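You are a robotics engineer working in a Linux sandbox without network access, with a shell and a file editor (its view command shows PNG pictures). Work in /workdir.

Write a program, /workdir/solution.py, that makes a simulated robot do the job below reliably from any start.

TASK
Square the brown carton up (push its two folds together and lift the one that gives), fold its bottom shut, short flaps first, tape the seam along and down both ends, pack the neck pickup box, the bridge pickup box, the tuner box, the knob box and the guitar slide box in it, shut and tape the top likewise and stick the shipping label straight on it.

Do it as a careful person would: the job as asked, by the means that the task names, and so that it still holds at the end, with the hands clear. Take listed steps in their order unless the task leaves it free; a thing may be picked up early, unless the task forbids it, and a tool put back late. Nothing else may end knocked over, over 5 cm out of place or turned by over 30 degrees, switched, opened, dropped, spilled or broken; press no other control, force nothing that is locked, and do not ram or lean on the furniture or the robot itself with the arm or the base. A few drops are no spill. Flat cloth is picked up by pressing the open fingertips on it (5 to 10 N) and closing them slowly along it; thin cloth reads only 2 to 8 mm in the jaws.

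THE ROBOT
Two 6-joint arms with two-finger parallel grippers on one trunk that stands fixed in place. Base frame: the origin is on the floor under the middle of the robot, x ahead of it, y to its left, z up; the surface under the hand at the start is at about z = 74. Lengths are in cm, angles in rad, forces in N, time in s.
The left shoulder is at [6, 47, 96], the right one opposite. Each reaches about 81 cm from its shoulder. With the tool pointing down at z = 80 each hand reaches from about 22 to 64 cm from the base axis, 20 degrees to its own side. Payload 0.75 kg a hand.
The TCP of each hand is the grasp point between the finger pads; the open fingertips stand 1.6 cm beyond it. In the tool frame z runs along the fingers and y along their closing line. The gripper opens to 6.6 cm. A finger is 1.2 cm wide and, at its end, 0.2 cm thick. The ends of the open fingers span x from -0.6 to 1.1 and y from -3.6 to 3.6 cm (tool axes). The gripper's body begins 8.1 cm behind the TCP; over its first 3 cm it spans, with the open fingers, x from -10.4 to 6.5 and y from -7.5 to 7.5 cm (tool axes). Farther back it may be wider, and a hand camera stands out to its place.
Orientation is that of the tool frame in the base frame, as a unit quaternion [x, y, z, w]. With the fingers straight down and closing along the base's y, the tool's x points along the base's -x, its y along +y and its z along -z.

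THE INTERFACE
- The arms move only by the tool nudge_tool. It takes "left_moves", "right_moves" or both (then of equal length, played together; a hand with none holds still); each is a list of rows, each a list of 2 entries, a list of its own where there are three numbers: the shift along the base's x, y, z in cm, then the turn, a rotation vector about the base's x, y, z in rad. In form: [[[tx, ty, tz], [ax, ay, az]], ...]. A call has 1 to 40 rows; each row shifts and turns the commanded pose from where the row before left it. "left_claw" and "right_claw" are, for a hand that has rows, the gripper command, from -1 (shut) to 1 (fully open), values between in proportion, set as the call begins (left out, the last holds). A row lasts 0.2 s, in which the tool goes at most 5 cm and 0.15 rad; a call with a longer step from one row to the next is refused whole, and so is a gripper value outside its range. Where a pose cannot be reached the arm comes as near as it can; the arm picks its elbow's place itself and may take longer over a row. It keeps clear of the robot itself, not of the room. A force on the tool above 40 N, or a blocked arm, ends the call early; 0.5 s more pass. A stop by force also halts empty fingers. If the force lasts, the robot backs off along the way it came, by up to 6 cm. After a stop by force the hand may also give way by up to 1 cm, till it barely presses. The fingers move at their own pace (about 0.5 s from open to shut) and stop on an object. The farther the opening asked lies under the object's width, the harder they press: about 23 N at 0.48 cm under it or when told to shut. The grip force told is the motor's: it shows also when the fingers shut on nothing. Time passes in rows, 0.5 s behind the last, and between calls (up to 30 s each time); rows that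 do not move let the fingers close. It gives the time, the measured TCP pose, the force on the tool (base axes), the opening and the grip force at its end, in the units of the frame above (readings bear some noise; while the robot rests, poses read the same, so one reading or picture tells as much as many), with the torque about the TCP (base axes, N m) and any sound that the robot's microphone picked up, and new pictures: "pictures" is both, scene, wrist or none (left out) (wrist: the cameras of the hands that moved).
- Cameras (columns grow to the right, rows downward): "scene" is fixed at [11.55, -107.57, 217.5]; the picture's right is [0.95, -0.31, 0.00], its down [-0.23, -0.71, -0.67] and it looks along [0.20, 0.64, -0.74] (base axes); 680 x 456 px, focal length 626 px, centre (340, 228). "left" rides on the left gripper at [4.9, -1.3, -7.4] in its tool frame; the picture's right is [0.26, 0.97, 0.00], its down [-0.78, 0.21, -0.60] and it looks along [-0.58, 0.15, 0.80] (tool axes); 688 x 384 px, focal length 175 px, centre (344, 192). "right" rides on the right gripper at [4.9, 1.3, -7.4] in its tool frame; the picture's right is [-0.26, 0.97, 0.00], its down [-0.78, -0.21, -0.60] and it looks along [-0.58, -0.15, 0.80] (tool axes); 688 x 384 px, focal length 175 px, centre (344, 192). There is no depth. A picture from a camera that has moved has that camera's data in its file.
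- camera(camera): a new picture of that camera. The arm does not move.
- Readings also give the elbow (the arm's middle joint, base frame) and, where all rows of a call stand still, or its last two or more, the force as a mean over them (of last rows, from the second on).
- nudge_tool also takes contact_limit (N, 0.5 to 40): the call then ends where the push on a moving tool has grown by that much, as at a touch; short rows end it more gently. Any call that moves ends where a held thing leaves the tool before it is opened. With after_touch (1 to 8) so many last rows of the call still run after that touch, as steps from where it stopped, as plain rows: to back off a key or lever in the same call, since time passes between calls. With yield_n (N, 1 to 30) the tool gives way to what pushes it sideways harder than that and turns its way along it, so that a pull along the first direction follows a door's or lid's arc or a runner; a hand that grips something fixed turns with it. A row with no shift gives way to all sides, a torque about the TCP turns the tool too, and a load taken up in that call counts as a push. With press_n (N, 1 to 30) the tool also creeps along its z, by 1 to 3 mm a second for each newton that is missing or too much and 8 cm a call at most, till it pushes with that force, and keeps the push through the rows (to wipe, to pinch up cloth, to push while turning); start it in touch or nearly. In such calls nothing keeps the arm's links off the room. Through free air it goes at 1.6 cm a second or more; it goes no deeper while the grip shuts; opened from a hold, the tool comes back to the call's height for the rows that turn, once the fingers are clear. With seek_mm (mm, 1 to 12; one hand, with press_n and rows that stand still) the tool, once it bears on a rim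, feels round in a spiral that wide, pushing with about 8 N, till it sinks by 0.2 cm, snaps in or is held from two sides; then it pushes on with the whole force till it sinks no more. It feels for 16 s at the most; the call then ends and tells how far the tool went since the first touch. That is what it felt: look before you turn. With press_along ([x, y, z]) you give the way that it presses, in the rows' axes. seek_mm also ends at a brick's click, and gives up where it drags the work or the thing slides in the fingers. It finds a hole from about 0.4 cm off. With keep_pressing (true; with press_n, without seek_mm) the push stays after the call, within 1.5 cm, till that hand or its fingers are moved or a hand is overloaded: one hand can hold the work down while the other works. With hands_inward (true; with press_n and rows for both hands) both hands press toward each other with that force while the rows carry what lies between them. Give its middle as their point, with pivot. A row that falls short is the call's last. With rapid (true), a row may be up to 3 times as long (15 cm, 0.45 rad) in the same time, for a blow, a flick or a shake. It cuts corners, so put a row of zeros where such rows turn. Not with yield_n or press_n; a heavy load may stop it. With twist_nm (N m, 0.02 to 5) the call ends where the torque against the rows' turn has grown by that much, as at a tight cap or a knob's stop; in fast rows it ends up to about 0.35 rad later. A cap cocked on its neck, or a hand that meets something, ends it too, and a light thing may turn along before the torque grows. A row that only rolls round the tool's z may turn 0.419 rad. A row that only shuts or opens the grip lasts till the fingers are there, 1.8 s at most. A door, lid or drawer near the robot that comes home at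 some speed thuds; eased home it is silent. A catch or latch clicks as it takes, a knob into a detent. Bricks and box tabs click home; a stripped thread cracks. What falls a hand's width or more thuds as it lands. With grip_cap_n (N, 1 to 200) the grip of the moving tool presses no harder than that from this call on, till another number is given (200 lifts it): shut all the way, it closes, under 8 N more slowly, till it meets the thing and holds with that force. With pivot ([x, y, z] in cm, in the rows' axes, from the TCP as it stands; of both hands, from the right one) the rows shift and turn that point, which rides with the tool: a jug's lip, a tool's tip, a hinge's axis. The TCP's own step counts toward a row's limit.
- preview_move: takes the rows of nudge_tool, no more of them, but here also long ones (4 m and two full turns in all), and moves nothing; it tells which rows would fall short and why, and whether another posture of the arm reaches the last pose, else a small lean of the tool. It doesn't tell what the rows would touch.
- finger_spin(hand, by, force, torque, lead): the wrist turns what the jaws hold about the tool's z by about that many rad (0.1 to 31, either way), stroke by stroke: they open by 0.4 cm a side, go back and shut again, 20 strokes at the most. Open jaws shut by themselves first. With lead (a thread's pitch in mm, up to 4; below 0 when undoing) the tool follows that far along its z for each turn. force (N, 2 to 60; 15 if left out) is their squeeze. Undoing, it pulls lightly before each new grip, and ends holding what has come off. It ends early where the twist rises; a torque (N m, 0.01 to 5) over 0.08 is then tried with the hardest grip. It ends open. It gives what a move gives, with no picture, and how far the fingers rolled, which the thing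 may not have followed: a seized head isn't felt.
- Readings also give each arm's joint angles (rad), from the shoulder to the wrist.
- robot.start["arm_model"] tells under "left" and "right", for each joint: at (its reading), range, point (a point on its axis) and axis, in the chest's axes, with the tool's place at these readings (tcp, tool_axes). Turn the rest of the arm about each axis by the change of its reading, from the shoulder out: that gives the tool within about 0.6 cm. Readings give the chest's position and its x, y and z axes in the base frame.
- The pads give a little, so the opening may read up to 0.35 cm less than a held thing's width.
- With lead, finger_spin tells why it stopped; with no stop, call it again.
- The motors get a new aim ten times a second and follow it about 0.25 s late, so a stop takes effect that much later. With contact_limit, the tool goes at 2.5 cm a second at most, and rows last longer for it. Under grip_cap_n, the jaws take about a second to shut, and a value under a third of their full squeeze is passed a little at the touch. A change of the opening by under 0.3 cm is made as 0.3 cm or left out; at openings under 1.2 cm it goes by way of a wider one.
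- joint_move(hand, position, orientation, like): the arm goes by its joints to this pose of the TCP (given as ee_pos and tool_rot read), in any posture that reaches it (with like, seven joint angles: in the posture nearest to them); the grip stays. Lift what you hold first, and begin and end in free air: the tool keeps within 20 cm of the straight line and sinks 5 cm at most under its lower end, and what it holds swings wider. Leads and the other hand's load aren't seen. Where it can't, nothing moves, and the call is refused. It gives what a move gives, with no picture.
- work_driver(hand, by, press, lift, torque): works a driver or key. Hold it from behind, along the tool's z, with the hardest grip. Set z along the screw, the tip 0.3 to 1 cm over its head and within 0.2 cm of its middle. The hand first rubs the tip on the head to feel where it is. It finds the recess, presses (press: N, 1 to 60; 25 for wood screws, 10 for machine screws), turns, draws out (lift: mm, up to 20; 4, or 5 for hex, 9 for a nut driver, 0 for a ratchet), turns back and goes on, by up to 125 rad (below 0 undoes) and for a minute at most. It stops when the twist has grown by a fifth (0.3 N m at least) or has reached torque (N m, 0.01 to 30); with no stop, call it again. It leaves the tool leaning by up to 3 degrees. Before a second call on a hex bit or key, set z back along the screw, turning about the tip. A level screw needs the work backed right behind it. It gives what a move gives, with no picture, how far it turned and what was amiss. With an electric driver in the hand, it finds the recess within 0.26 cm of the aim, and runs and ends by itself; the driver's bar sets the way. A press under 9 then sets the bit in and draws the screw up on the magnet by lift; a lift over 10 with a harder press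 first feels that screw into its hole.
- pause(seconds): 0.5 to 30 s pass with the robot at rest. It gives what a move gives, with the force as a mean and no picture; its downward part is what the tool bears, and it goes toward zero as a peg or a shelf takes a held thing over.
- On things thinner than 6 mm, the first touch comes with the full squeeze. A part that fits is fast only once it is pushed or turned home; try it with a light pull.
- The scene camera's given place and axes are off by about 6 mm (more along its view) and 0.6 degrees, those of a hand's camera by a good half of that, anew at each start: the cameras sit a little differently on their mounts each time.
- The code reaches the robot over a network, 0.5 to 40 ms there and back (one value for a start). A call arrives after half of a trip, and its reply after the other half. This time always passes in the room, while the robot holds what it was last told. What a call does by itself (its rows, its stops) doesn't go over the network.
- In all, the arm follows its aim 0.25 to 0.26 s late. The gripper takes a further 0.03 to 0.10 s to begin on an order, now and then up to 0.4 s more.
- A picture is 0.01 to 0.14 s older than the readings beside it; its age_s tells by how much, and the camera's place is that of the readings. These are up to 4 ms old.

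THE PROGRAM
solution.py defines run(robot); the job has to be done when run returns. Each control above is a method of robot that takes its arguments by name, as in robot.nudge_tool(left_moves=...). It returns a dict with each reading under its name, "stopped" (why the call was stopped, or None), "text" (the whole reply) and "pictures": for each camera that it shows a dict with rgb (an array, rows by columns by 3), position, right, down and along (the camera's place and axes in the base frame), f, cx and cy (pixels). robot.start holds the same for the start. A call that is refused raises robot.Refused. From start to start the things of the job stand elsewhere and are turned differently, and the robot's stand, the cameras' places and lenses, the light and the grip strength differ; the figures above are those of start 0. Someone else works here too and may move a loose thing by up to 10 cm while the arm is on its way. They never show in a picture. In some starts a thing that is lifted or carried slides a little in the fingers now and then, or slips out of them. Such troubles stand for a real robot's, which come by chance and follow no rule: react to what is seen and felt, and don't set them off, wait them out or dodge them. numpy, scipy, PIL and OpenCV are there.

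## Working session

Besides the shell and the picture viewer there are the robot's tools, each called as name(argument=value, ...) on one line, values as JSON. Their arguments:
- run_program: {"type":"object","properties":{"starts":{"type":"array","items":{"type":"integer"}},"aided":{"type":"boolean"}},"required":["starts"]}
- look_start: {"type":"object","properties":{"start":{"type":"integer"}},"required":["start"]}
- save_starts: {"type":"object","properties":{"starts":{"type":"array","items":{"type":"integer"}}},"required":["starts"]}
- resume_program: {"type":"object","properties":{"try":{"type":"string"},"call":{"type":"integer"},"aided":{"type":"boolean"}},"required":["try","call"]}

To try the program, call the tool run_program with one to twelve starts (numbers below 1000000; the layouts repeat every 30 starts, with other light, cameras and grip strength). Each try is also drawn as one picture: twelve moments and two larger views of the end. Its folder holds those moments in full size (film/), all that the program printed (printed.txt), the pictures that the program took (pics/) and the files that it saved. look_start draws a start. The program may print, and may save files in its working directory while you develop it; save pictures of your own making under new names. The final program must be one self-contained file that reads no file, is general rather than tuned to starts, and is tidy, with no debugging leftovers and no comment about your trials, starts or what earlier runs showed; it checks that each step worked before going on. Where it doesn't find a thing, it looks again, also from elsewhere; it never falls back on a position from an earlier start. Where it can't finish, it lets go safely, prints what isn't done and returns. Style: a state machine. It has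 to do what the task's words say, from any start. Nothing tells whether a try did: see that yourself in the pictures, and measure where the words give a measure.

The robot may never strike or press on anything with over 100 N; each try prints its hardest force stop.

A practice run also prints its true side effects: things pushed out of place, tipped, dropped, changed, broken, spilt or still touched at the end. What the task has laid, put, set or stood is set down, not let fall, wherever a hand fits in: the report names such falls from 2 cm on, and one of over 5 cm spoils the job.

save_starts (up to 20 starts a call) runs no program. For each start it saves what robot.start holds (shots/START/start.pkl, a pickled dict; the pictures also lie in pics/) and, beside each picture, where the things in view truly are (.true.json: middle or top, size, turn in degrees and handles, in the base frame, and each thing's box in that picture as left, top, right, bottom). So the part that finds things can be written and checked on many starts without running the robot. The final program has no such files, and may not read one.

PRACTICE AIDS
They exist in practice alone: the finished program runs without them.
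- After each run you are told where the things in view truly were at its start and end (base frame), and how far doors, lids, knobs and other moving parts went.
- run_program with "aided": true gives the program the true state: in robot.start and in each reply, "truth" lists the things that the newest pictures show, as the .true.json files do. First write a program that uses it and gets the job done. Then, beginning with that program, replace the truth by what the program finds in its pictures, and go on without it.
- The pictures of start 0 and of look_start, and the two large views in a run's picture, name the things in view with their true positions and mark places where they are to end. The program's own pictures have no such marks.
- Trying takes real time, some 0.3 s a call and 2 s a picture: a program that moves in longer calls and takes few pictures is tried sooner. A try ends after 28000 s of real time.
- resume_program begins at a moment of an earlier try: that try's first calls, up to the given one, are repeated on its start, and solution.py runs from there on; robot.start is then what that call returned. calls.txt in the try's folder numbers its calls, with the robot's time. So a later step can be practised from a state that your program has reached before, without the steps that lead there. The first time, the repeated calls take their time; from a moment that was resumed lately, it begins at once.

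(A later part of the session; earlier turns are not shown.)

```bash
cd /workdir && cat src/core.py
```

```text
import re

import numpy as np
import cv2
from scipy.optimize import least_squares
from scipy.spatial.transform import Rotation

HANDS = ('left', 'right')
UP = np.array([0., 0., 1.])
TABLE = 74.0


# ---------------------------------------------------------------- geometry

def rot(v):
    return Rotation.from_rotvec(v).as_matrix()


def rotvec(R):
    return Rotation.from_matrix(R).as_rotvec()


def Rx(deg):
    return rot([np.radians(deg), 0, 0])


def Ry(deg):
    return rot([0, np.radians(deg), 0])


def Rz(deg):
    return rot([0, 0, np.radians(deg)])


def vec(*a):
    return np.array(a, float)


def unit(v):
    return np.asarray(v, float) / np.linalg.norm(v)


def heading(v):
    return np.degrees(np.arctan2(v[1], v[0]))


def wrap(deg, period=360):
    return (deg + period / 2) % period - period / 2


class Pose:
    """A rigid frame: a point p and the axes R."""

    def __init__(self, p=(0, 0, 0), R=np.eye(3)):
        self.p, self.R = np.array(p, float), np.array(R, float)

    def __matmul__(self, other):
        return Pose(self.p + self.R @ other.p, self.R @ other.R)

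    def __call__(self, *x):
        return np.asarray(x[0] if len(x) == 1 else x, float) @ self.R.T + self.p

    def __add__(self, shift):
        return Pose(self.p + shift, self.R)

    def __sub__(self, shift):
        return Pose(self.p - shift, self.R)

    def inv(self):
        return Pose(-self.R.T @ self.p, self.R.T)

    def local(self, x):
        return (np.asarray(x, float) - self.p) @ self.R

    def toward(self, other, t):
        return Pose(self.p + t * (other.p - self.p), rot(t * rotvec(other.R @ self.R.T)) @ self.R)

    def gap(self, other):
        """Distance in cm and angle in rad to another pose."""
        return np.linalg.norm(other.p - self.p), np.linalg.norm(rotvec(other.R @ self.R.T))

    @property
    def yaw(self):
        return heading(self.R[:, 0])


def tool(azimuth, tilt, roll=0):
    """Tool axes: fingers `tilt` degrees off straight down, towards `azimuth`."""
    return Rz(azimuth) @ Ry(-tilt) @ np.diag([-1., 1., -1.]) @ Rz(roll)


TIP = vec(0.25, 0, 1.6)


def place(point, R, part=TIP):
    """The tool pose that brings `part` (tool frame) to `point`."""
    return Pose(np.asarray(point, float) - R @ np.asarray(part, float), R)


# ---------------------------------------------------------------- the arms

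class Arm:
    """Kinematics of one arm, and the play that friction leaves in its joints."""
    UPPER, FORE, HAND, BEND = 30.59, 30.0, 19.98, 0.1965
    LOW = vec(-3.054, -1.815, 0.035, -3.054, -1.83, -3.054)
    HIGH = vec(3.054, 1.2217, 3.106, 3.054, 2.199, 3.054)

    def __init__(self, name):
        self.name = name
        self.shoulder = vec(6, 47 if name == 'left' else -47, 96)
        self.signs = vec(-1, 1, 1, -1, 1, -1) if name == 'left' else np.ones(6)
        self.q = self.sent = self.pose = self.goal = None

    def read(self, reply):
        self.pose = Pose(reply[self.name + '_ee_pos'],
                         Rotation.from_quat(reply[self.name + '_tool_rot']).as_matrix())
        told = np.delete(reply[self.name + '_joint angles'], 2) * self.signs
        q = self.joints(self.pose, told)
        self.q = told if q is None else q
        self.width = reply[self.name + '_grip_width']
        self.force = np.array(reply[self.name + '_wrist_force'])

    def forward(self, q):
        a, b, base = q[1] + self.BEND, q[1] + q[2], rot([0, 0, q[0]])
        wrist = self.shoulder + base @ (self.UPPER * vec(np.sin(a), 0, np.cos(a))
                                        + self.FORE * vec(np.sin(b), 0, np.cos(b)))
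        R = base @ rot([0, b, 0]) @ rot([0, 0, q[3]]) @ rot([0, q[4], 0]) @ rot([0, 0, q[5]])
        return Pose(wrist + self.HAND * R[:, 2], R)

    def joints(self, pose, near=None):
        """Joint angles for a pose (the wrist posture closest to `near`), or None."""
        w = pose.p - self.HAND * pose.R[:, 2] - self.shoulder
        c = (w @ w - self.UPPER ** 2 - self.FORE ** 2) / (2 * self.UPPER * self.FORE)
        if abs(c) > 1:
            return None
        yaw, e = np.arctan2(w[1], w[0]), np.arccos(c)
        a = np.arctan2(np.hypot(w[0], w[1]), w[2]) - np.arctan2(self.FORE * np.sin(e), self.UPPER + self.FORE * c)
        M = (rot([0, 0, yaw]) @ rot([0, a + e, 0])).T @ pose.R
        q = vec(yaw, a - self.BEND, e + self.BEND, np.arctan2(M[1, 2], M[0, 2]),
                np.arccos(np.clip(M[2, 2], -1, 1)), np.arctan2(M[2, 1], -M[2, 0]))
        if near is None:
            return q
        flipped = q * [1, 1, 1, 1, -1, 1] + [0, 0, 0, np.pi, 0, np.pi]
        both = [near + wrap(x - near, 2 * np.pi) for x in (q, flipped)]
        return min(both, key=lambda x: np.abs(x - near).sum())

    def margin(self, pose):
        """How far (rad) the nearest joint is from its limit; negative out of reach."""
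        q = self.joints(pose)
        if q is None:
            return -1.
        return min((q - self.LOW).min(), (self.HIGH - q).min(), q[2] - self.BEND - 0.25)

    def play(self, q):
        """Per joint: the sag under gravity and half the width of the friction band."""
        a = np.sin(q[1] + self.BEND)
        return vec(0, 22 * a - 6, 4, 0, 2, 0) * 1e-3, vec(3, 7 + 9.5 * abs(a), 7, 3, 3, 3) * 1e-3

    def rows(self, poses):
        """Rows that lead the tool through `poses`, each joint led past its friction."""
        sag, band = self.play(self.q)
        q = anchor = self.joints(self.goal, self.q)
        side = np.clip((self.sent + sag - q) / band, -1, 1)
        last, rows = self.forward(self.sent), []
        for pose in poses:
            q = self.joints(pose, q)
            if q is None:
                raise Failed('the %s hand cannot reach %s' % (self.name, pose.p.round()))
            moved = np.abs(q - anchor) > 0.002
            side = np.where(moved, np.sign(q - anchor), side)
            anchor = np.where(moved, q, anchor)
            sag, band = self.play(q)
            self.sent = q - sag + side * band
            aim = self.forward(self.sent)
            rows.append([(aim.p - last.p).tolist(), rotvec(aim.R @ last.R.T).tolist()])
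            last = aim
        self.goal, self.side = poses[-1], side
        return rows

    def relearn(self, before):
        """After a free move: explain the pose reached by the friction band alone."""
        sag, band = self.play(self.q)
        slid = (self.q - before) * self.side > 0.004
        inside = np.clip((self.sent + sag - self.q) / band, -0.8, 0.8)
        self.sent = self.q - sag + band * np.where(slid, self.side, inside)
        self.goal = self.pose

    def bear(self, along, force):
        """After a press: the command lies beyond the friction band, in the pressing direction."""
        sag, band = self.play(self.q)
        J = np.array([self.forward(self.q + 1e-3 * e).p - self.forward(self.q).p for e in np.eye(6)]) * 10
        torque = J @ unit(along) * force
        self.side = np.clip(torque / 0.5, -1, 1)
        self.sent, self.goal = self.q - sag + band * self.side, self.pose

    def reset(self):
        self.sent, self.goal, self.side = self.q.copy(), self.pose, np.zeros(6)


class Failed(Exception):
    """A step did not work."""


class Body:
    """Both arms, moved by target poses."""
    STILL = [[0, 0, 0], [0, 0, 0]]

    def __init__(self, robot):
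        self.robot = robot
        self.arm = {h: Arm(h) for h in HANDS}
        self.left, self.right = self.arm['left'], self.arm['right']
        self.take(robot.start)
        for arm in self.arm.values():
            arm.reset()

    def take(self, reply):
        self.reply = reply
        for arm in self.arm.values():
            arm.read(reply)
        return reply

    def nudge(self, **args):
        return self.take(self.robot.nudge_tool(**args))

    def move(self, left=None, right=None, step=2.5, turn=0.11, free=True, wait=0, holding=False, **args):
        """Goes through a pose or a list of poses per hand.

        With `free` false the hand may bear on something, and what it falls short is kept as a push.
        """
        paths = {h: p if isinstance(p, list) else [p] for h, p in zip(HANDS, (left, right)) if p is not None}
        legs = max(map(len, paths.values()))
        paths = {h: [self.arm[h].goal] + p + p[-1:] * (legs - len(p)) for h, p in paths.items()}
        dense = {h: [] for h in paths}
        for i in range(legs):
            gaps = [p[i].gap(p[i + 1]) for p in paths.values()]
            n = int(np.ceil(max(max(d / step, a / turn, 1e-6) for d, a in gaps)))
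            for h, p in paths.items():
                dense[h] += [p[i].toward(p[i + 1], (k + 1) / n) for k in range(n)]
        for h in dense:
            dense[h] += dense[h][-1:] * wait
        done = 0
        while done < len(dense[h]):
            before = {h: self.arm[h].q for h in dense}
            self.nudge(**{h + '_moves': self.arm[h].rows(p[done:done + 40]) for h, p in dense.items()}, **args)
            why = self.reply['stopped'] or 'out of reach' in self.reply['text'] and 'a pose is out of reach'
            if not why:
                done += 40
                continue
            for h in dense:
                self.arm[h].reset()
            if holding or 'left the tool' not in why:
                raise Failed(why)
            done += int(re.search(r'row (\d+)', why).group(1))
        if free:
            for h in dense:
                self.arm[h].relearn(before[h])

    def reach(self, left=None, right=None, tolerance=0.2, tries=3, **args):
        """A free move, corrected until the hands are within `tolerance` of their last poses."""
        self.move(left, right, **args)
        ends = {h: p[-1] if isinstance(p, list) else p for h, p in zip(HANDS, (left, right)) if p is not None}
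        for _ in range(tries):
            off = {h: p for h, p in ends.items() if np.any(np.array(self.arm[h].pose.gap(p)) > [tolerance, 0.025])}
            if not off:
                break
            self.move(**off)

    def travel(self, height, left=None, right=None, **args):
        """Up to `height` (of the fingertips), across by the joints, and down to the poses."""
        paths = {}
        for h, end in zip(HANDS, (left, right)):
            if end is None:
                continue
            arm = self.arm[h]
            a, b = (p + UP * max(0, height - p(TIP)[2]) for p in (arm.goal, end))
            qa, qb = arm.joints(a, arm.q), arm.joints(b)
            if qa is None or qb is None:
                raise Failed('the %s hand cannot reach %s' % (h, end.p.round()))
            across = [arm.forward(qa + (qb - qa) * t) for t in np.linspace(0, 1, 7)]
            paths[h] = [p + UP * max(0, height - p(TIP)[2]) for p in across] + [end]
        self.move(step=4, turn=0.13, **paths, **args)

    def swing(self, hand, pose, bend, **args):
        """Goes by the joints to a pose, with the wrist bent down (1) or up (-1)."""
        arm = self.arm[hand]
        start, end = arm.joints(arm.goal, arm.q), arm.joints(pose, vec(0, 0, 0, 0, bend, 0))
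        if end is None:
            raise Failed('the %s hand cannot reach %s' % (hand, pose.p.round()))
        stations = [start, end]
        if start[4] * end[4] < 0:
            stations[1:1] = [np.r_[(start + t * (end - start))[:3], 0, side * .5, end[3] + end[5]] for t, side in ((.4, -bend), (.6, bend))]
        self.move(**{hand: [arm.forward(a + (b - a) * t) for a, b in zip(stations, stations[1:])
                            for t in np.linspace(0, 1, 2 + int(np.abs(b - a).max() / .35))[1:]]}, step=4, turn=.13, **args)

    def grip(self, wait=4, **claws):
        """Sets the openings (cm; 0 shuts) of the named hands, which stay where they are."""
        args = {k: claws.pop(k) for k in list(claws) if k not in HANDS}
        for h, width in claws.items():
            args[h + '_claw'] = claw(width)
            args[h + '_moves'] = [self.STILL] * wait
        self.nudge(**args)

    def press(self, hand, force, along=-UP, rows=12, keep=False):
        """Creeps along a direction until the hand pushes with `force`, then runs the rows (or so many still ones)."""
        extra = {'keep_pressing': True} if keep else {}
        rows = [self.STILL] * rows if isinstance(rows, int) else rows
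        self.nudge(**{hand + '_moves': rows}, press_n=force, press_along=list(map(float, along)), **extra)
        self.arm[hand].bear(along, force)

    def rub(self, hand, poses, force, along=-UP, keep=False, **args):
        """Goes through poses while pushing with `force` along a direction."""
        extra = {'keep_pressing': True} if keep else {}
        self.move(**{hand: poses}, free=False, press_n=force, press_along=list(map(float, along)), **extra, **args)
        self.arm[hand].bear(along, force)


def claw(width):
    return float(np.clip(width / 3.3 - 1, -1, 1))
```

```bash
cd /workdir && cat src/square.py src/roll.py src/shut.py src/truth.py src/dev.py; cat mk.sh last.sh
```

```text
# ---------------------------------------------------------------- the job

LONG, WIDE, DEEP, FLAP = 22.6, 16.6, 10.1, 8.0
LOWER = vec(0.25, -3.3, 1.6)
REST = {'left': place((36, 36, 102), tool(-25, 10, 0)), 'right': place((36, -32, 102), tool(25, 10, 0))}
GRIP = place((-4.6, -1.76, -.9), tool(0, 35, 0), (0, 0, 0))
PARK = Pose((52, -64, 76.9), Rz(-50))
BENCH = Pose((50.5, 2, TABLE), Rz(-90))


class Squaring:
    def floor(self, hand, part=TIP):
        """Touches what lies under a fingertip; gives the height at which it is felt."""
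        self.press(hand, 5)
        return self.arm[hand].pose(part)[2] - TABLE

    def take_gun(self):
        hold = self.see_gun() @ GRIP
        self.travel(90, right=hold + UP * 5, right_claw=claw(5.4))
        self.reach(right=hold, step=1)
        self.grip(right=0, wait=6); sh(self,'right','gun')
        self.move(right=hold + UP * 10)

    def lay_gun(self, spot):
        hold = spot @ GRIP
        self.travel(84, right=hold + UP * 1.5)
        self.press('right', 5); sh(self,'right','lay')
        self.grip(right=5.4)
        self.move(right=hold + UP * 10)

    def carry_flat(self):
        middle = Pose((8, 0, 0))
        now, want = self.see_flat() @ middle, BENCH @ middle
        left = lambda u, w: place((u, 0, w), tool(25, 8, 0))
        right = lambda u, w: place((u, 0, w), tool(155, 18, 100))
        self.travel(86, left=now @ left(-20.6, 1.5), right=now @ right(21, 1.5), left_claw=-1, right_claw=-1)
        wl, wr = self.floor('left') + .1, self.floor('right') + .3; print('floors', wl, wr)
        self.move(left=now @ left(-20.6, wl), right=now @ right(21, wr))
        left, right = left(-18.3, wl), right(17.6, wr)
        self.move(left=now @ left, right=now @ right, step=.6, free=False); sh(self,'left',F=now); sh(self,'right',F=now)
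        half = Pose((now.p[0], (now.p[1] + want.p[1]) / 2, TABLE), now.R)
        path = [half] + [half.toward(want, t) for t in (.25, .5, .75, 1)]
        self.move(left=[p @ left for p in path], right=[p @ right for p in path], step=.9, free=False); sh(self,'left',F=want); sh(self,'right',F=want)
        self.move(left=want @ (left + (-2.5, 0, 1)), right=want @ (right + (3, 0, 1)))
        P = self.see_flat(); print('carry', want.p - now.p, now.yaw, 'left over', P(middle.p) - want.p, P.yaw)

    def open_tube(self):
        P = self.see_flat()
        U, V, Y = P.R[:, 0], P.R[:, 1], P.yaw + 90
        lift = tool(Y + 70, 20, 105)
        pin = lambda v, w: place(P(2.3, v, w), tool(Y, 54, 90))
        self.travel(84, left=pin(-9, 2.8), right=place(P(28.5, -3, 1.5), lift, LOWER), left_claw=-1, right_claw=1)
        low, floor = self.floor('left') - 1.15, self.floor('right', LOWER); print('floors', low, floor)
        self.move(left=[pin(-9, low + 3), pin(-14.2, low + 3)], right=place(P(28.5, -3, floor + .3), lift, LOWER))
        self.reach(left=pin(-14.2, low + .5), tolerance=.15)
        self.move(left=pin(-12.3, low + .45), step=.5)
        self.move(left=[pin(-11.7, low + .15), pin(-11.2, low - .2)], step=.2, free=False)
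        self.press('left', 12, keep=True, rows=8); sh(self,'left','pin',F=P)
        P = self.see_flat()

        def arc(a):
            t = min(1, a / 45)
            R = tool(Y + 70, np.interp(a, (0, 30, 90, 150), (20, 50, 50, 32)), 105)
            return place(P(vec(11, -3, floor) + Ry(-a) @ vec(15.5 - 2 * t, 0, -.15 * t)), R, LOWER)
        self.move(right=arc(0) + UP * .2 - U * .3, step=.5, free=False)
        self.move(right=[arc(a) for a in (5, 10, 15, 20, 30, 45)], step=.7, free=False); ang(self,'45'); assert self.see_tube()[1]>25
        angle = 45
        for _ in range(5):
            self.move(right=[arc(a) for a in np.linspace(angle, 136, 8)], step=1.3, free=False, wait=15); ang(self,'top')
            self.move(right=[arc(a) for a in np.linspace(136, 68, 8)], step=.9, free=False); ang(self,'rest')
            if self.see_tube()[1] > 88:
                break
            angle = 68
        self.move(right=self.right.goal + U * 4, left=[self.left.goal + UP, self.left.goal + UP * 6 - V * 3]); ang(self,'free')


SIDE = {'left': 1, 'right': -1}


def level(K):
    """The level frame at the carton's middle whose y runs along its length, to the left."""
    u = K.R[:, 0]
    return Pose(K.p, Rz(wrap(heading(u) + 90, 180)))


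def clasp(hand, out=0., lean=22, around=4):
    """The pose of a hand whose fingertips bear on an end wall, in the level frame."""
    s = SIDE[hand]
    z = -Ry(around) @ vec(-np.sin(np.radians(lean)), s * np.cos(np.radians(lean)), 0)
    x = unit(z * z[1] * s - vec(0, s, 0))
    return place((0, s * (LONG / 2 + out), 0), np.column_stack([x, np.cross(z, x), z]), (.85, 0, 1.6))


def pinch(hand, bend=0., back=0., tilt=76, height=2.5):
    """The pose of a hand on a short flap of the lying tube, bent inward by `bend` degrees."""
    s = SIDE[hand]
    hinge = Pose((-4.7, s * 11.15, height), Rz(s * bend))
    return hinge @ Pose((-5.6 - back, 0, 0), tool(0, tilt))


class Turning:
    def stand_up(self, to):
        F = level(self.see_box())
        both = lambda *frames, **how: {h: [f @ pinch(h, **how) for f in frames] for h in HANDS}
        self.travel(92, **{h: p[0] for h, p in both(F, back=6.5).items()}, left_claw=claw(5), right_claw=claw(5))
        self.reach(**both(F), step=1.2)
        self.grip(left=0, right=0, wait=6); sh(self,'left',F=F); sh(self,'right',F=F); self.see_box()
        high = TABLE + 17
        end = Pose((*to.p[:2], TABLE + 13.1), to.R @ Ry(90))
        a, b = F + UP * (high - F.p[2]), end + UP * (high - end.p[2])
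        self.move(**both(a), step=1.2); self.K = a @ Pose(R=Rz(-90)); assert self.see_box().p[2] > high - 3
        self.move(**{h: [(a.toward(b, t) - UP * 2 * t ** 3) @ pinch(h, -25 * t ** 3) for t in np.linspace(0, 1, 10)[1:]] for h in HANDS}, step=1.5, turn=.08); self.see_box()
        self.move(**both(end, bend=-25), step=.6, free=False); self.see_box()
        loose = {h: end @ Pose(pinch(h, -3).p, pinch(h, -25).R) for h in HANDS}; self.K = end @ Pose(R=Rz(-90))
        self.move(**loose, step=.8, left_claw=1, right_claw=1); self.see_box()
        self.move(**{h: p + UP * 5.5 for h, p in loose.items()}, step=1.2); self.see_box()

    def fold_short(self):
        F = level(self.see_box())

        def arc(hand, a, r=5.8):
            s = SIDE[hand]
            R = tool(-90 * s, np.interp(a, (0, 90, 130), (35, 20, 14)), 0)
            return F @ place(vec(0, s * 11.15, 4.7) + Rx(s * a) @ vec(0, s * .15, r), R)
        both = lambda angles: {h: [arc(h, a) for a in angles] for h in HANDS}
        self.travel(F.p[2] + 15, **{h: arc(h, -25) for h in HANDS}, left_claw=-1, right_claw=-1)
        self.move(**both(np.linspace(-25, 90, 9)), step=.7, free=False); self.see_box()
        self.move(**both(np.linspace(90, 125, 5)), step=.7, free=False, wait=10); self.see_box()
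        self.move(**both(np.linspace(125, 30, 9)), step=.7, free=False); self.see_box()


def fork(hand, y, z, lean=0., gap=3., x=-6.3):
    """A hand astride the near long flap, its inner fingertip at (x, y, z) over a short flap."""
    s = SIDE[hand]
    return place((x, s * y, z), Ry(lean) @ tool(-90 * s, 48), (.25, s * gap / 2, 1.6))


def on_long(side, angle, y, r=6., off=.5):
    """A point just outside the near (-1) or far (1) long flap when it is folded by `angle`."""
    return vec(side * 8.15, y, 5.05) + Ry(-side * angle) @ vec(side * off, 0, r)


class Shutting:
    def st(b, tag, F):
        print(tag, *['%s %s %s %.0f' % (h[0], F.local(b.arm[h].pose(TIP)), b.arm[h].force.round(), np.degrees(b.arm[h].pose.gap(b.arm[h].goal)[1])) for h in HANDS]); b.see_box()

    def tuck(self):
        F = level(self.see_box())
        one = lambda h, *steps: [F @ fork(h, *a) for a in steps]
        both = lambda *steps: {h: one(h, *steps) for h in HANDS}
        self.move(**{h: [self.arm[h].goal + vec(0, SIDE[h] * 4, 0), F @ fork(h, 16, 14), F @ fork(h, 14, 10)] for h in HANDS},
                  left_claw=claw(3), right_claw=claw(3))
        self.reach(**both((13.3, 10)))
        self.move(**both((6.3, 9.3), (6.5, 7), (7, 3.8)), step=.7, free=False); self.st('down', F)
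        self.move(**both((7, 3.6, 15), (7, 3.6, 28)), turn=.06, free=False); self.st(30, F)
        self.move(**both((7, 3.8, 38, 1.5), (7, 4.2, 47, 1.5)), turn=.05, free=False, left_claw=claw(1.5), right_claw=claw(1.5)); self.st(47, F)
        self.move(right=one('right', (7, 5.6, 38, 3, -5.8), (10, 6.6, 38, 3, -5.4), (14, 8, 38, 3, -5)), step=.7, right_claw=claw(3)); self.st('out', F)
        self.press('left', 8, keep=True, rows=5); self.st('anchor', F)
        far = lambda a, off=.5, r=6.3: F @ place(on_long(1, a, 0, r, off), tool(75, 42))
        F0, F = F, level(self.see_box()); one = lambda h, *steps: [F0 @ fork(h, *a) for a in steps]
        self.move(right=[self.right.goal + vec(0, -3, 5), far(0, 3) + vec(-4, -13, 5), far(0, 3) + vec(0, -4, 5), far(0, 3)], right_claw=-1); self.st('far', F)
        self.move(right=[far(a) for a in (0, 15, 30)], step=.6, free=False); self.st(30, F)
        self.move(right=[far(a, r=6) for a in (45, 60)], step=.6, free=False); self.st(60, F)
        self.move(right=[far(a, r=5.5) for a in (75, 88)], step=.6, free=False); self.st(88, F)
        self.press('right', 12, keep=True, rows=6); self.st('pressed', F)
        self.move(left=one('left', (7, 6, 30, 4, -5.6), (7, 6.2, 20, 4, -5.2), (14, 8, 20, 4, -5.2)), step=.7, left_claw=claw(4)); self.st('left out', F)
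        near = lambda a, off=.5: F @ place(on_long(-1, a, 5, 4.9, off), tool(-90, 35), (.25, -3.3, 1.6))
        self.move(left=[near(10, 2) + vec(0, 10, 0), near(10, 2)], left_claw=1); self.st('near', F)
        self.move(left=[near(a) for a in (15, 30, 45)], step=.6, free=False); self.st(45, F)
        self.move(left=[near(a) for a in (60, 75, 88)], step=.6, free=False); self.st(88, F)
        self.press('left', 10, keep=True, rows=6); self.st('held', F)
        self.move(right=[self.right.goal + UP * 5, self.right.goal + vec(0, -15, 8)]); self.st('free', F)
def things(b,*cams):
    T={}
    for c in cams or ('scene',):
        T.update({t['name']:t for t in look(b,c)['truth']})
    return T
def wall(b):
    """true frame of the front wall: u, v (toward the top), w (into the carton)"""
    for cam in ('scene','left','right'):
        T=things(b,cam)
        g=lambda n:T.get('brown carton '+n)
        if 'brown carton' in T and T['brown carton']['tilt']<5:
            c=T['brown carton']; return Pose(vec(c['centre'][0],c['centre'][1],74),Rz(c['yaw'])),T
        if g('inside'):
            i=g('inside'); R=Rz(i['yaw'])
            return Pose(vec(i['top'][0],i['top'][1],74)+R@vec(0,4.5,0),R),T
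PARTS={'front bottom flap':((0,-5.05,-8.15),(-1,0,0)),'front top flap':((0,5.05,-8.15),(1,0,0)),'back bottom flap':((0,-5.05,8.15),(1,0,0)),'back top flap':((0,5.05,8.15),(-1,0,0)),
 'right bottom flap':((11.15,-4.7,0),(0,0,-1)),'right top flap':((11.15,4.7,0),(0,0,1)),'left bottom flap':((-11.15,-4.7,0),(0,0,1)),'left top flap':((-11.15,4.7,0),(0,0,-1)),
 'right wall':((11.15,0,0),(0,-1,0)),'left wall':((-11.15,0,0),(0,-1,0)),'back wall':((0,0,8.15),(0,-1,0))}
def boxpose(T):
    A=[];B=[];a=[];bb=[]
    for n,(p,ax) in PARTS.items():
        t=T.get('brown carton '+n)
        if t: A.append(p);B.append(t['centre' if 'wall' in n else 'pivot']);a.append(ax);bb.append(t['axis'])
    A,B,a,bb=(np.array(x,float) for x in (A,B,a,bb))
    R=Rotation.align_vectors(np.vstack([B-B.mean(0),bb*8]),np.vstack([A-A.mean(0),a*8]))[0].as_matrix()
    return Pose(B.mean(0)-R@A.mean(0),R)
class Truth:
    def see_flat(b): return wall(b)[0]
    def see_tube(b):
        P,T=wall(b)
        for n in ('right wall','left wall'):
            if 'brown carton '+n in T: return P,T['brown carton '+n]['now']
        return P,180-T['brown carton back wall']['now']
    def see_gun(b):
        for cam in ('scene','right','left'):
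            t=things(b,cam).get('red tape gun')
            if t: return Pose(t['centre'],Rz(t['yaw']))
        return b.peek_gun()
    def peek_gun(b):
        b.travel(95,right=place((42,-30,95),tool(0,25,0)))
        t=things(b,'right','scene')['red tape gun']; return Pose(t['centre'],Rz(t['yaw']))
    def see_box(b):
        if MOCK: return b.K
        T=things(b,'scene'); 
        if sum('brown carton '+n in T for n in PARTS)<3: T.update(things(b,'left','right'))
        K=boxpose(T)
        print('BOX t',b.reply['time_s'],K.p,'u',K.R[:,0],'v',K.R[:,1],' '.join(''.join(w[0] for w in n.split()[2:])+'=%.0f'%t['now'] for n,t in sorted(T.items()) if 'now' in t and abs(t['now'])>1.5))
        return K

import builtins,pickle,json
MOCK=globals().get('MOCK',False)
np.set_printoptions(precision=2, suppress=True, linewidth=170, legacy='1.25')
_LOG=open('log.txt','w')
def print(*a): builtins.print(*a,file=_LOG); _LOG.flush()
_take=Body.take
TRUTH={}
def take(s,o):
    _take(s,o)
    for t in o.get('truth',[]) or []: TRUTH[t['name']]=t
    if o.get('stopped'): print('STOP',o['stopped'][:90])
    extra=[l for l in o.get('text','').split('\n') if l and not l.startswith(('left_','right_','time_s','chest','left joints','right joints','truth','stopped','picture','stops so'))]
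    if extra and o is not s.robot.start: print('  TXT',str(extra)[:400])
    return o
Body.take=take
def sh(b,h,tag='',part=TIP,F=None):
    a=b.arm[h]; p=a.pose(part)
    print(tag,h[0],'tip',(p if F is None else F.local(p)).round(2),'F',a.force.round(),'w',a.width)
def cart(b,tag=''):
    T={t['name']:t for t in b.reply['truth']}
    s=' '.join(''.join(w[0] for w in n.split()[2:])+'=%.0f'%t['now'] for n,t in sorted(T.items()) if 'now' in t)
    c=T.get('brown carton'); i=T.get('brown carton inside')
    print(tag,'t',b.reply['time_s'],s,(c['centre'],c['yaw'],c['tilt']) if c else '', (i['top'],i['yaw']) if i else '')
def look(b,*cams):
    for c in cams:
        o=b.robot.camera(camera=c)
        for t in o.get('truth',[]) or []: TRUTH[t['name']]=t
    return o
CAMS={'left':(vec(4.9,-1.3,-7.4),np.array([[.26,.97,0],[-.78,.21,-.6],[-.58,.15,.8]])),'right':(vec(4.9,1.3,-7.4),np.array([[-.26,.97,0],[-.78,-.21,-.6],[-.58,-.15,.8]]))}
def aim(h,tgt,dist,R,px=(344,120)):
    c,A=CAMS[h]; d=unit(A.T@vec((px[0]-344)/175,(px[1]-192)/175,1))
    return place(tgt,R,c+dist*d)
def where(b):
    """true frame of the front wall (lying carton)"""
    o=look(b,'scene'); T={t['name']:t for t in o['truth']}
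    if 'brown carton' in T:
        c=T['brown carton']; return Pose(vec(c['centre'][0],c['centre'][1],74),Rz(c['yaw']))
    i=T['brown carton inside']; R=Rz(i['yaw'])
    return Pose(vec(i['top'][0],i['top'][1],74)+R@vec(0,4.5,0),R)
def ang(b,tag=''):
    o=look(b,'scene'); T={t['name']:t for t in o['truth']}
    s=' '.join(''.join(w[0] for w in n.split()[2:])+'=%.0f'%t['now'] for n,t in sorted(T.items()) if 'now' in t and abs(t['now'])>1.5)
    c=T.get('brown carton')
    print(tag,'t',b.reply['time_s'],s,(c['centre'],c['yaw'],c['tilt']) if c else '')
#!/bin/bash
cd /workdir; cat src/core.py src/dev.py "$@" > solution.py; python3 -m py_compile solution.py
#!/bin/bash
# last.sh [cols] : logs of the newest run number
n=$(ls /workdir/runs | sort | tail -1 | cut -c1-3); date
for d in /workdir/runs/${n}_*; do echo $d; cut -c1-${1:-170} $(find $d -name log.txt) | grep -v "stops so far"; done
```

resume_program(try="068_start7", call=154, aided=true)

```text
start 7: the program ran to its end; ended at 265 s after 42 calls; force stops 0; side effects: ship carton is still touched; ship gun is still touched; picture: runs/069_start7/film.png
truly, at the start (base frame, cm): neck pickup box middle [34.3, 33.8, 75.8], turned -113.0 degrees; brown carton inside top [44.3, 14.0, 82.3], turned -90.0 degrees; bridge pickup box middle [49.5, 39.4, 75.8], turned 130.0 degrees; tuner box middle [37.9, 51.3, 75.7], turned 65.0 degrees; knob box middle [52.6, 52.6, 75.3], turned -135.0 degrees; guitar slide box middle [56.0, -43.1, 75.5], turned 74.0 degrees; shipping label middle [59.3, 38.0, 81.5], turned -90.0 degrees; brown carton back bottom flap middle [39.7, -2.0, 75.1], turned to 0.0 degrees (shut 90.0, open 0.0); brown carton right bottom flap middle [40.1, -5.0, 74.5],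 turned to -0.0 degrees (shut 90.0, open 0.0); brown carton front bottom flap middle [39.7, 14.0, 74.2], turned to 0.0 degrees (shut 90.0, open 0.0); brown carton left bottom flap middle [40.1, 17.0, 74.8], turned to 0.0 degrees (shut 90.0, open 0.0); brown carton back wall middle [48.8, -2.0, 75.1], turned to 178.0 degrees (shut 90.0, open 0.0); brown carton right wall middle [48.8, -5.0, 74.5], turned to 2.0 degrees (shut 90.0, open 0.0); brown carton left wall middle [48.8, 17.0, 74.8], turned to 2.0 degrees (shut 90.0, open 0.0); brown carton back top flap middle [57.9, -2.0, 75.1], turned to 0.0 degrees (shut 90.0, open 0.0); brown carton right top flap middle [57.5, -5.0, 74.5], turned to -0.0 degrees (shut 90.0, open 0.0)
truly, at the end (base frame, cm): brown carton middle [35.2, -8.6, 88.6], turned -89.0 degrees; neck pickup box middle [34.3, 33.8, 75.8], turned -113.0 degrees; bridge pickup box middle [49.5, 39.4, 75.8], turned 130.0 degrees; tuner box middle [37.9, 51.3, 75.7], turned 65.0 degrees; guitar slide box middle [56.0, -43.1, 75.5], turned 74.0 degrees; shipping label middle [59.3, 38.0, 81.5], turned -90.0 degrees; red tape gun middle [43.9, -18.8, 111.6], turned 122.0 degrees; brown carton front bottom flap middle [39.7, -8.5, 93.2], turned to 90.2 degrees (shut 90.0, open 0.0); brown carton left wall middle [43.0, 3.1, 87.8], turned to 92.2 degrees (shut 90.0, open 0.0); brown carton front top flap middle [34.2, -8.6, 79.5], turned to -0.7 degrees (shut 90.0, open 0.0); brown carton back bottom flap middle [47.9, -7.6, 92.5], turned to 90.1 degrees (shut 90.0, open 0.0); brown carton left top flap middle [42.2, 3.1, 79.1], turned to 0.0 degrees (shut 90.0, open 0.0); brown carton right bottom flap middle [43.8, -15.2, 92.5], turned to 89.9 degrees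 (shut 90.0, open 0.0); brown carton back wall middle [51.4, -7.6, 87.1], turned to 87.8 degrees (shut 90.0, open 0.0); brown carton right wall middle [43.6, -19.2, 87.8], turned to 92.2 degrees (shut 90.0, open 0.0); brown carton right top flap middle [42.7, -19.3, 79.1], turned to -0.0 degrees (shut 90.0, open 0.0)
truly, parts that move: brown carton back bottom flap turns from 90 (shut) to 0 (open) degrees: 0 at the start, 0 to 90.3 on the way, 90.1 at the end; brown carton right bottom flap turns from 90 (shut) to 0 (open) degrees: -0 at the start, -0 to 90 on the way, 89.9 at the end; brown carton front bottom flap turns from 90 (shut) to 0 (open) degrees: 0 at the start, 0 to 90.3 on the way, 90.2 at the end; brown carton left bottom flap turns from 90 (shut) to 0 (open) degrees: 0 at the start, 0 to 90 on the way, 90 at the end; brown carton back wall turns from 90 (shut) to 0 (open) degrees: 178 at the start, 87.7 to 178 on the way, 87.8 at the end; brown carton right wall turns from 90 (shut) to 0 (open) degrees: 2 at the start, 2 to 92.3 on the way, 92.2 at the end; brown carton left wall turns from 90 (shut) to 0 (open) degrees: 2 at the start, 2 to 92.3 on the way, 92.2 at the end; brown carton back top flap turns from 90 (shut) to 0 (open) degrees: 0 at the start, -1.6 to 1.2 on the way, 0.9 at the end
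```

```bash
cd /workdir && ./last.sh 220; ls runs/069_start7/pics | tail -50 | tr '\n' ' '; cat mont.py
```

```text
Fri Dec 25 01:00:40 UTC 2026
/workdir/runs/069_start7
BOX t 223.5 [42.45 -7.98 87.12] u [ 0.05 -1.   -0.  ] v [-0.  0. -1.] bbf=90 bw=88 fbf=90 lbf=90 lw=92 rbf=90 rw=92
low t 227.2 roller [-1.45 -5.9   6.6 ] L=-15 F [6. 7. 1.] w 2.17 true [ 0.55 -7.62  6.59] L=-11 
    [ 0.79 -0.19  1.87 -0.64  0.74  1.19]
  TXT ['heard: rip']
touch t 229.4 roller [-1.31 -5.64  6.5 ] L=-16 F [4. 6. 5.] w 2.17 true [ 0.57 -7.21  6.53] L=-13 
    [ 0.78 -0.19  1.89 -0.65  0.72  1.23]
  TXT ['heard: rip']
along t 232.7 roller [-0.66 -1.4   6.19] L=-17 F [-3. -6.  4.] w 2.21 true [ 1.44 -2.58  6.56] L=-16 
    [ 0.87 -0.11  1.84 -0.76  0.72  1.38]
BOX t 232.7 [42.43 -7.98 87.13] u [ 0.05 -1.    0.  ] v [-0. -0. -1.] bbf=90 bw=88 fbf=90 lbf=90 lw=92 rbf=90 rw=92
BOX t 235.2 [42.05 -8.05 87.12] u [ 0.04 -1.   -0.  ] v [-0.  0. -1.] bbf=90 btf=-2 bw=88 fbf=90 ftf=2 lbf=90 lw=92 rbf=90 rw=92
BOX t 238.1 [42.05 -8.05 87.12] u [ 0.04 -1.   -0.  ] v [-0.  0. -1.] bbf=90 btf=-2 bw=88 fbf=90 ftf=2 lbf=90 lw=92 rbf=90 rw=92
  TXT ['heard: rip, rip, rip']
along t 242.3 roller [-1.35  3.67  5.84] L=-16 F [-3. -6.  3.] w 2.22 true [0.64 2.76 6.48] L=-16 
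    [ 0.97  0.02  1.67 -0.78  0.82  1.42]
  TXT ['heard: rip, rip']
loose t 247.2 roller [-2.38 10.6   5.86] L=-13 F [-4. -9. -2.] w 2.22 true [-0.28 10.04  6.55] L=-13 
    [ 1.09  0.26  1.32 -0.73  1.02  1.34]
BOX t 247.2 [42.02 -8.04 87.13] u [ 0.05 -1.    0.  ] v [-0. -0. -1.] bbf=90 bw=88 fbf=90 ftf=2 lw=92 rbf=90 rw=92
beyond t 252.0 roller [-2.22 19.48  4.33] L=-14 F [ -6. -15.  -9.] w 2.21 true [ 0.01 18.41  4.75] L=-12 
    [ 1.17  0.57  0.9  -0.74  1.16  1.35]
BOX t 252.0 [42.03 -8.05 87.13] u [ 0.04 -1.    0.  ] v [ 0. -0. -1.] bbf=90 bw=88 fbf=90 ftf=2 lw=92 rbf=90 rw=92
  TXT ['heard: snap']
tip -30 t 253.2 roller [-2.75 21.63  5.39] L=-32 F [ 7. 19.  0.] w 2.21 true [-0.41 20.34  5.47] L=-30 
    [ 1.12  0.33  1.4  -0.85  0.74  1.79]
tip -40 t 254.2 roller [-3.9  23.52  8.47] L=-46 F [ 4. 26. -4.] w 2.19 true [-1.46 21.81  7.75] L=-42 
    [ 1.1   0.23  1.62 -1.06  0.52  2.2 ]
tip -50 t 255.4 roller [-5.52 24.24  9.33] L=-55 F [ 4. 29.  2.] w 2.17 true [-2.56 22.91  9.27] L=-53 
    [ 1.09  0.18  1.81 -1.55  0.37  2.8 ]
pull t 257.4 roller [-4.05 24.6   9.48] L=-57 F [-1.  7. 16.] w 2.21 true [-2.52 23.3   9.74] L=-56 
    [ 1.09  0.21  1.81 -1.68  0.4   2.98]
BOX t 257.4 [41.51 -6.16 88.5 ] u [ 0.04 -0.99  0.14] v [ 0.01 -0.14 -0.99] bbf=90 bw=88 fbf=90 ftf=6 lw=92 rbf=90 rw=92
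away t 264.6 roller [ 0.16 -2.02 11.03] L=-13 F [ 3.  3. -8.] w 2.17 true [-0.12 -3.74 11.33] L=-9 
    [ 0.84 -0.04  1.54 -0.57  0.93  1.06]
BOX t 264.6 [43.27 -8.07 87.85] u [ 0.04 -1.   -0.  ] v [-0.1 -0.  -1. ] bbf=90 bw=88 fbf=90 lw=92 rbf=90 rw=92
200_scene.json 200_scene.png 202_scene.json 202_scene.png 203_left.json 203_left.png 205_scene.json 205_scene.png 206_left.json 206_left.png 208_left.json 208_left.png 209_scene.json 209_scene.png 211_left.json 211_left.png 212_scene.json 212_scene.png 213_scene.json 213_scene.png 215_left.json 215_left.png 216_scene.json 216_scene.png 217_scene.json 217_scene.png 219_left.json 219_left.png 220_scene.json 220_scene.png 222_left.json 222_left.png 223_scene.json 223_scene.png 225_left.json 225_left.png 226_scene.json 226_scene.png 228_left.json 228_left.png 229_scene.json 229_scene.png 230_scene.json 230_scene.png 232_left.json 232_left.png 233_scene.json 233_scene.png 234_scene.json 234_scene.png import sys
from PIL import Image, ImageDraw
def mont(files,out,cols=2,scale=1.0,crop=None):
    ims=[Image.open(f).convert('RGB') for f in files]
    if crop: ims=[i.crop(crop) for i in ims]
    ims=[i.resize((int(i.width*scale),int(i.height*scale)),Image.LANCZOS) for i in ims]
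    w=max(i.width for i in ims);h=max(i.height for i in ims)
    W=Image.new('RGB',(w*cols,h*((len(ims)+cols-1)//cols)))
    for k,i in enumerate(ims):
        ImageDraw.Draw(i).text((3,3),files[k].split('/')[-1][:-4],fill=(255,255,0))
        W.paste(i,(w*(k%cols),h*(k//cols)))
    W.save(out)
if __name__=='__main__':
    import argparse
    a=argparse.ArgumentParser(); a.add_argument('files',nargs='+'); a.add_argument('-c',type=int,default=2); a.add_argument('-s',type=float,default=1); a.add_argument('-k'); a.add_argument('-o',default='/workdir/pics/v.png')
    a=a.parse_args(); mont(a.files,a.o,a.c,a.s,tuple(map(int,a.k.split(','))) if a.k else None)
```

```bash
cd /workdir/runs/069_start7/pics && python3 ../../../mont.py 209_scene.png 212_scene.png 216_scene.png 220_scene.png 223_scene.png 226_scene.png 229_scene.png 233_scene.png -c 4 -s 1.6 -k 220,80,500,360 && python3 ../../../mont.py 208_left.png 211_left.png 215_left.png 219_left.png 222_left.png 232_left.png -c 2 -o /workdir/pics/w.png
```

```text
(no output)
```

View /workdir/pics/v.png

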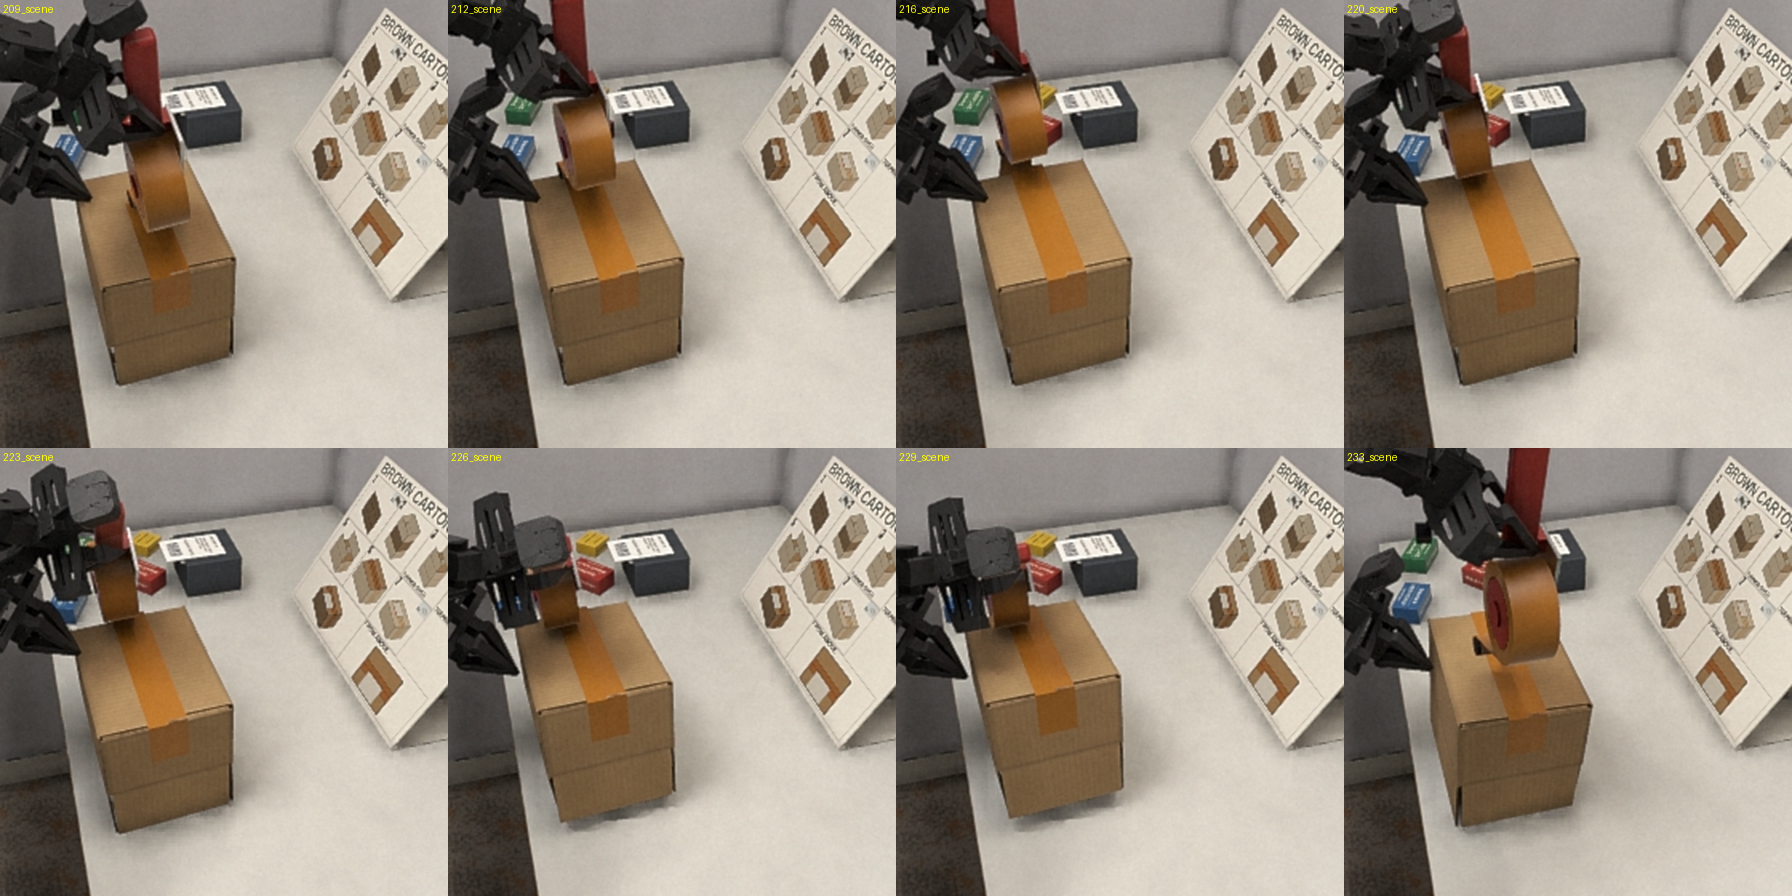

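View /workdir/pics/w.png

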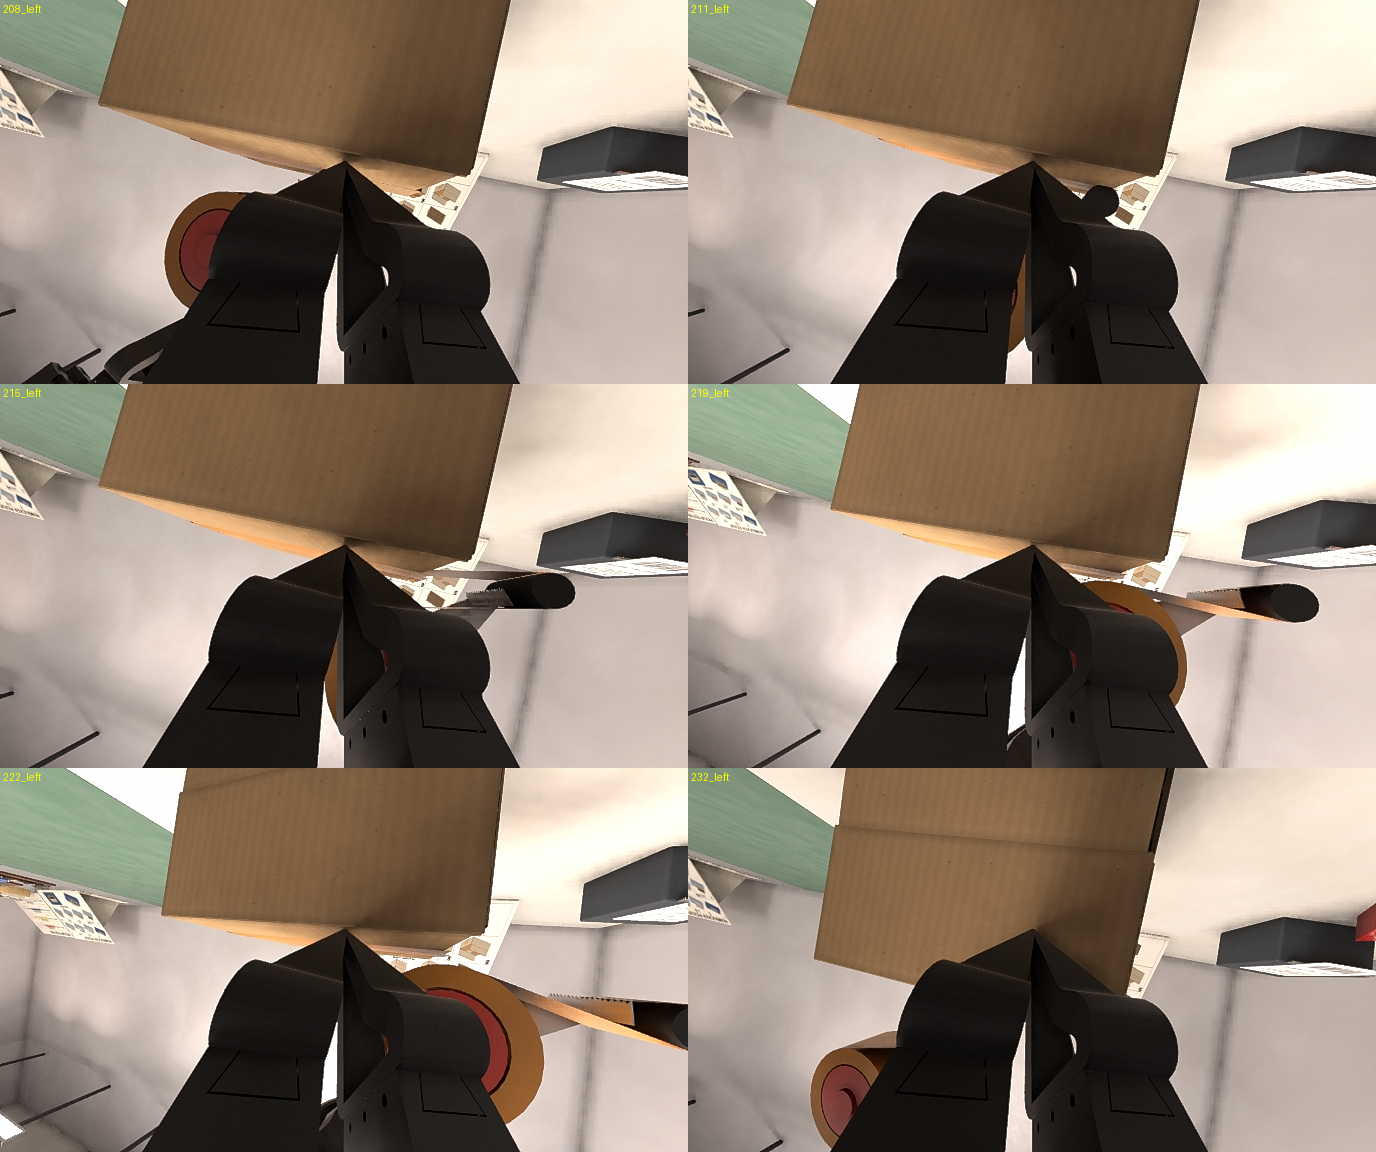

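```bash
cd /workdir/runs/069_start7/pics && python3 ../../../mont.py 216_scene.png 220_scene.png 229_scene.png 233_scene.png -c 4 -s 3.4 -k 255,130,385,320 && python3 ../../../mont.py 215_left.png 219_left.png 222_left.png 225_left.png -c 2 -s 2.6 -k 340,120,688,300 -o /workdir/pics/w.png; cat /workdir/geo.py
```

```text
"""dev: gripper point model, clearances"""
exec(open('/workdir/src/core.py').read())
import itertools
np.set_printoptions(precision=2, suppress=True, linewidth=170)
def boxpts(lo,hi,n=4): return np.array(list(itertools.product(*[np.linspace(a,b,n) for a,b in zip(lo,hi)])))
def body(width=0):
    h=width/2
    return dict(rail=boxpts((-3,-7.5,-11.1),(3,7.5,-8.1),6),lump=boxpts((-10.4,-2.1,-11.1),(-3,2.1,-8.1)),cam=boxpts((3,-2,-11.1),(6.5,2,-7.4)),wrist=boxpts((-3,-3,-22),(3,3,-11)))
def fingers(width=0,start=0.):
    P=[]
    for s in (-1,1):
        for t in np.linspace(start,1,8):
            z=1.6-9.7*t
            for x in (-.35-2.65*t,.85+2.15*t):
                for y in (0,.2+3*t): P.append((x,s*(width/2+y),z))
    return np.array(P)
def allpts(width=0): return np.vstack(list(body(width).values())+[fingers(width)])
def boxdist(pts,F,half):
    d=np.abs(F.local(pts))-half
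    return (np.linalg.norm(np.maximum(d,0),axis=1)+np.minimum(d.max(1),0)).min()
def plat(pose,width=0,x0=20,z0=83):
    p=pose(allpts(width)); d=np.stack([p[:,0]-x0,p[:,2]-z0],1)
    return (np.linalg.norm(np.maximum(d,0),axis=1)+np.minimum(d.max(1),0)).min()
if __name__=='__main__':
    D={(90,0):((23,29,31,36),(20,23,26,30)),(90,-30):((23,28,32,34),(20,23,26,29)),(0,0):((19,27,31,37),(17,18,19,29)),(0,-30):((22,27,29,34),(19,20,21,28))}
    for x0,z0 in ((20,83),(16,83),(14,84),(14,82)):
        r=[plat(place((x,12,z),tool(az,t,roll)),6.6,x0,z0) for (roll,az),v in D.items() for z,xs in zip((74.5,82),v) for t,x in zip((0,30,45,60),xs)]
        print(x0,z0,np.array(r).round(1),np.std(r))
```

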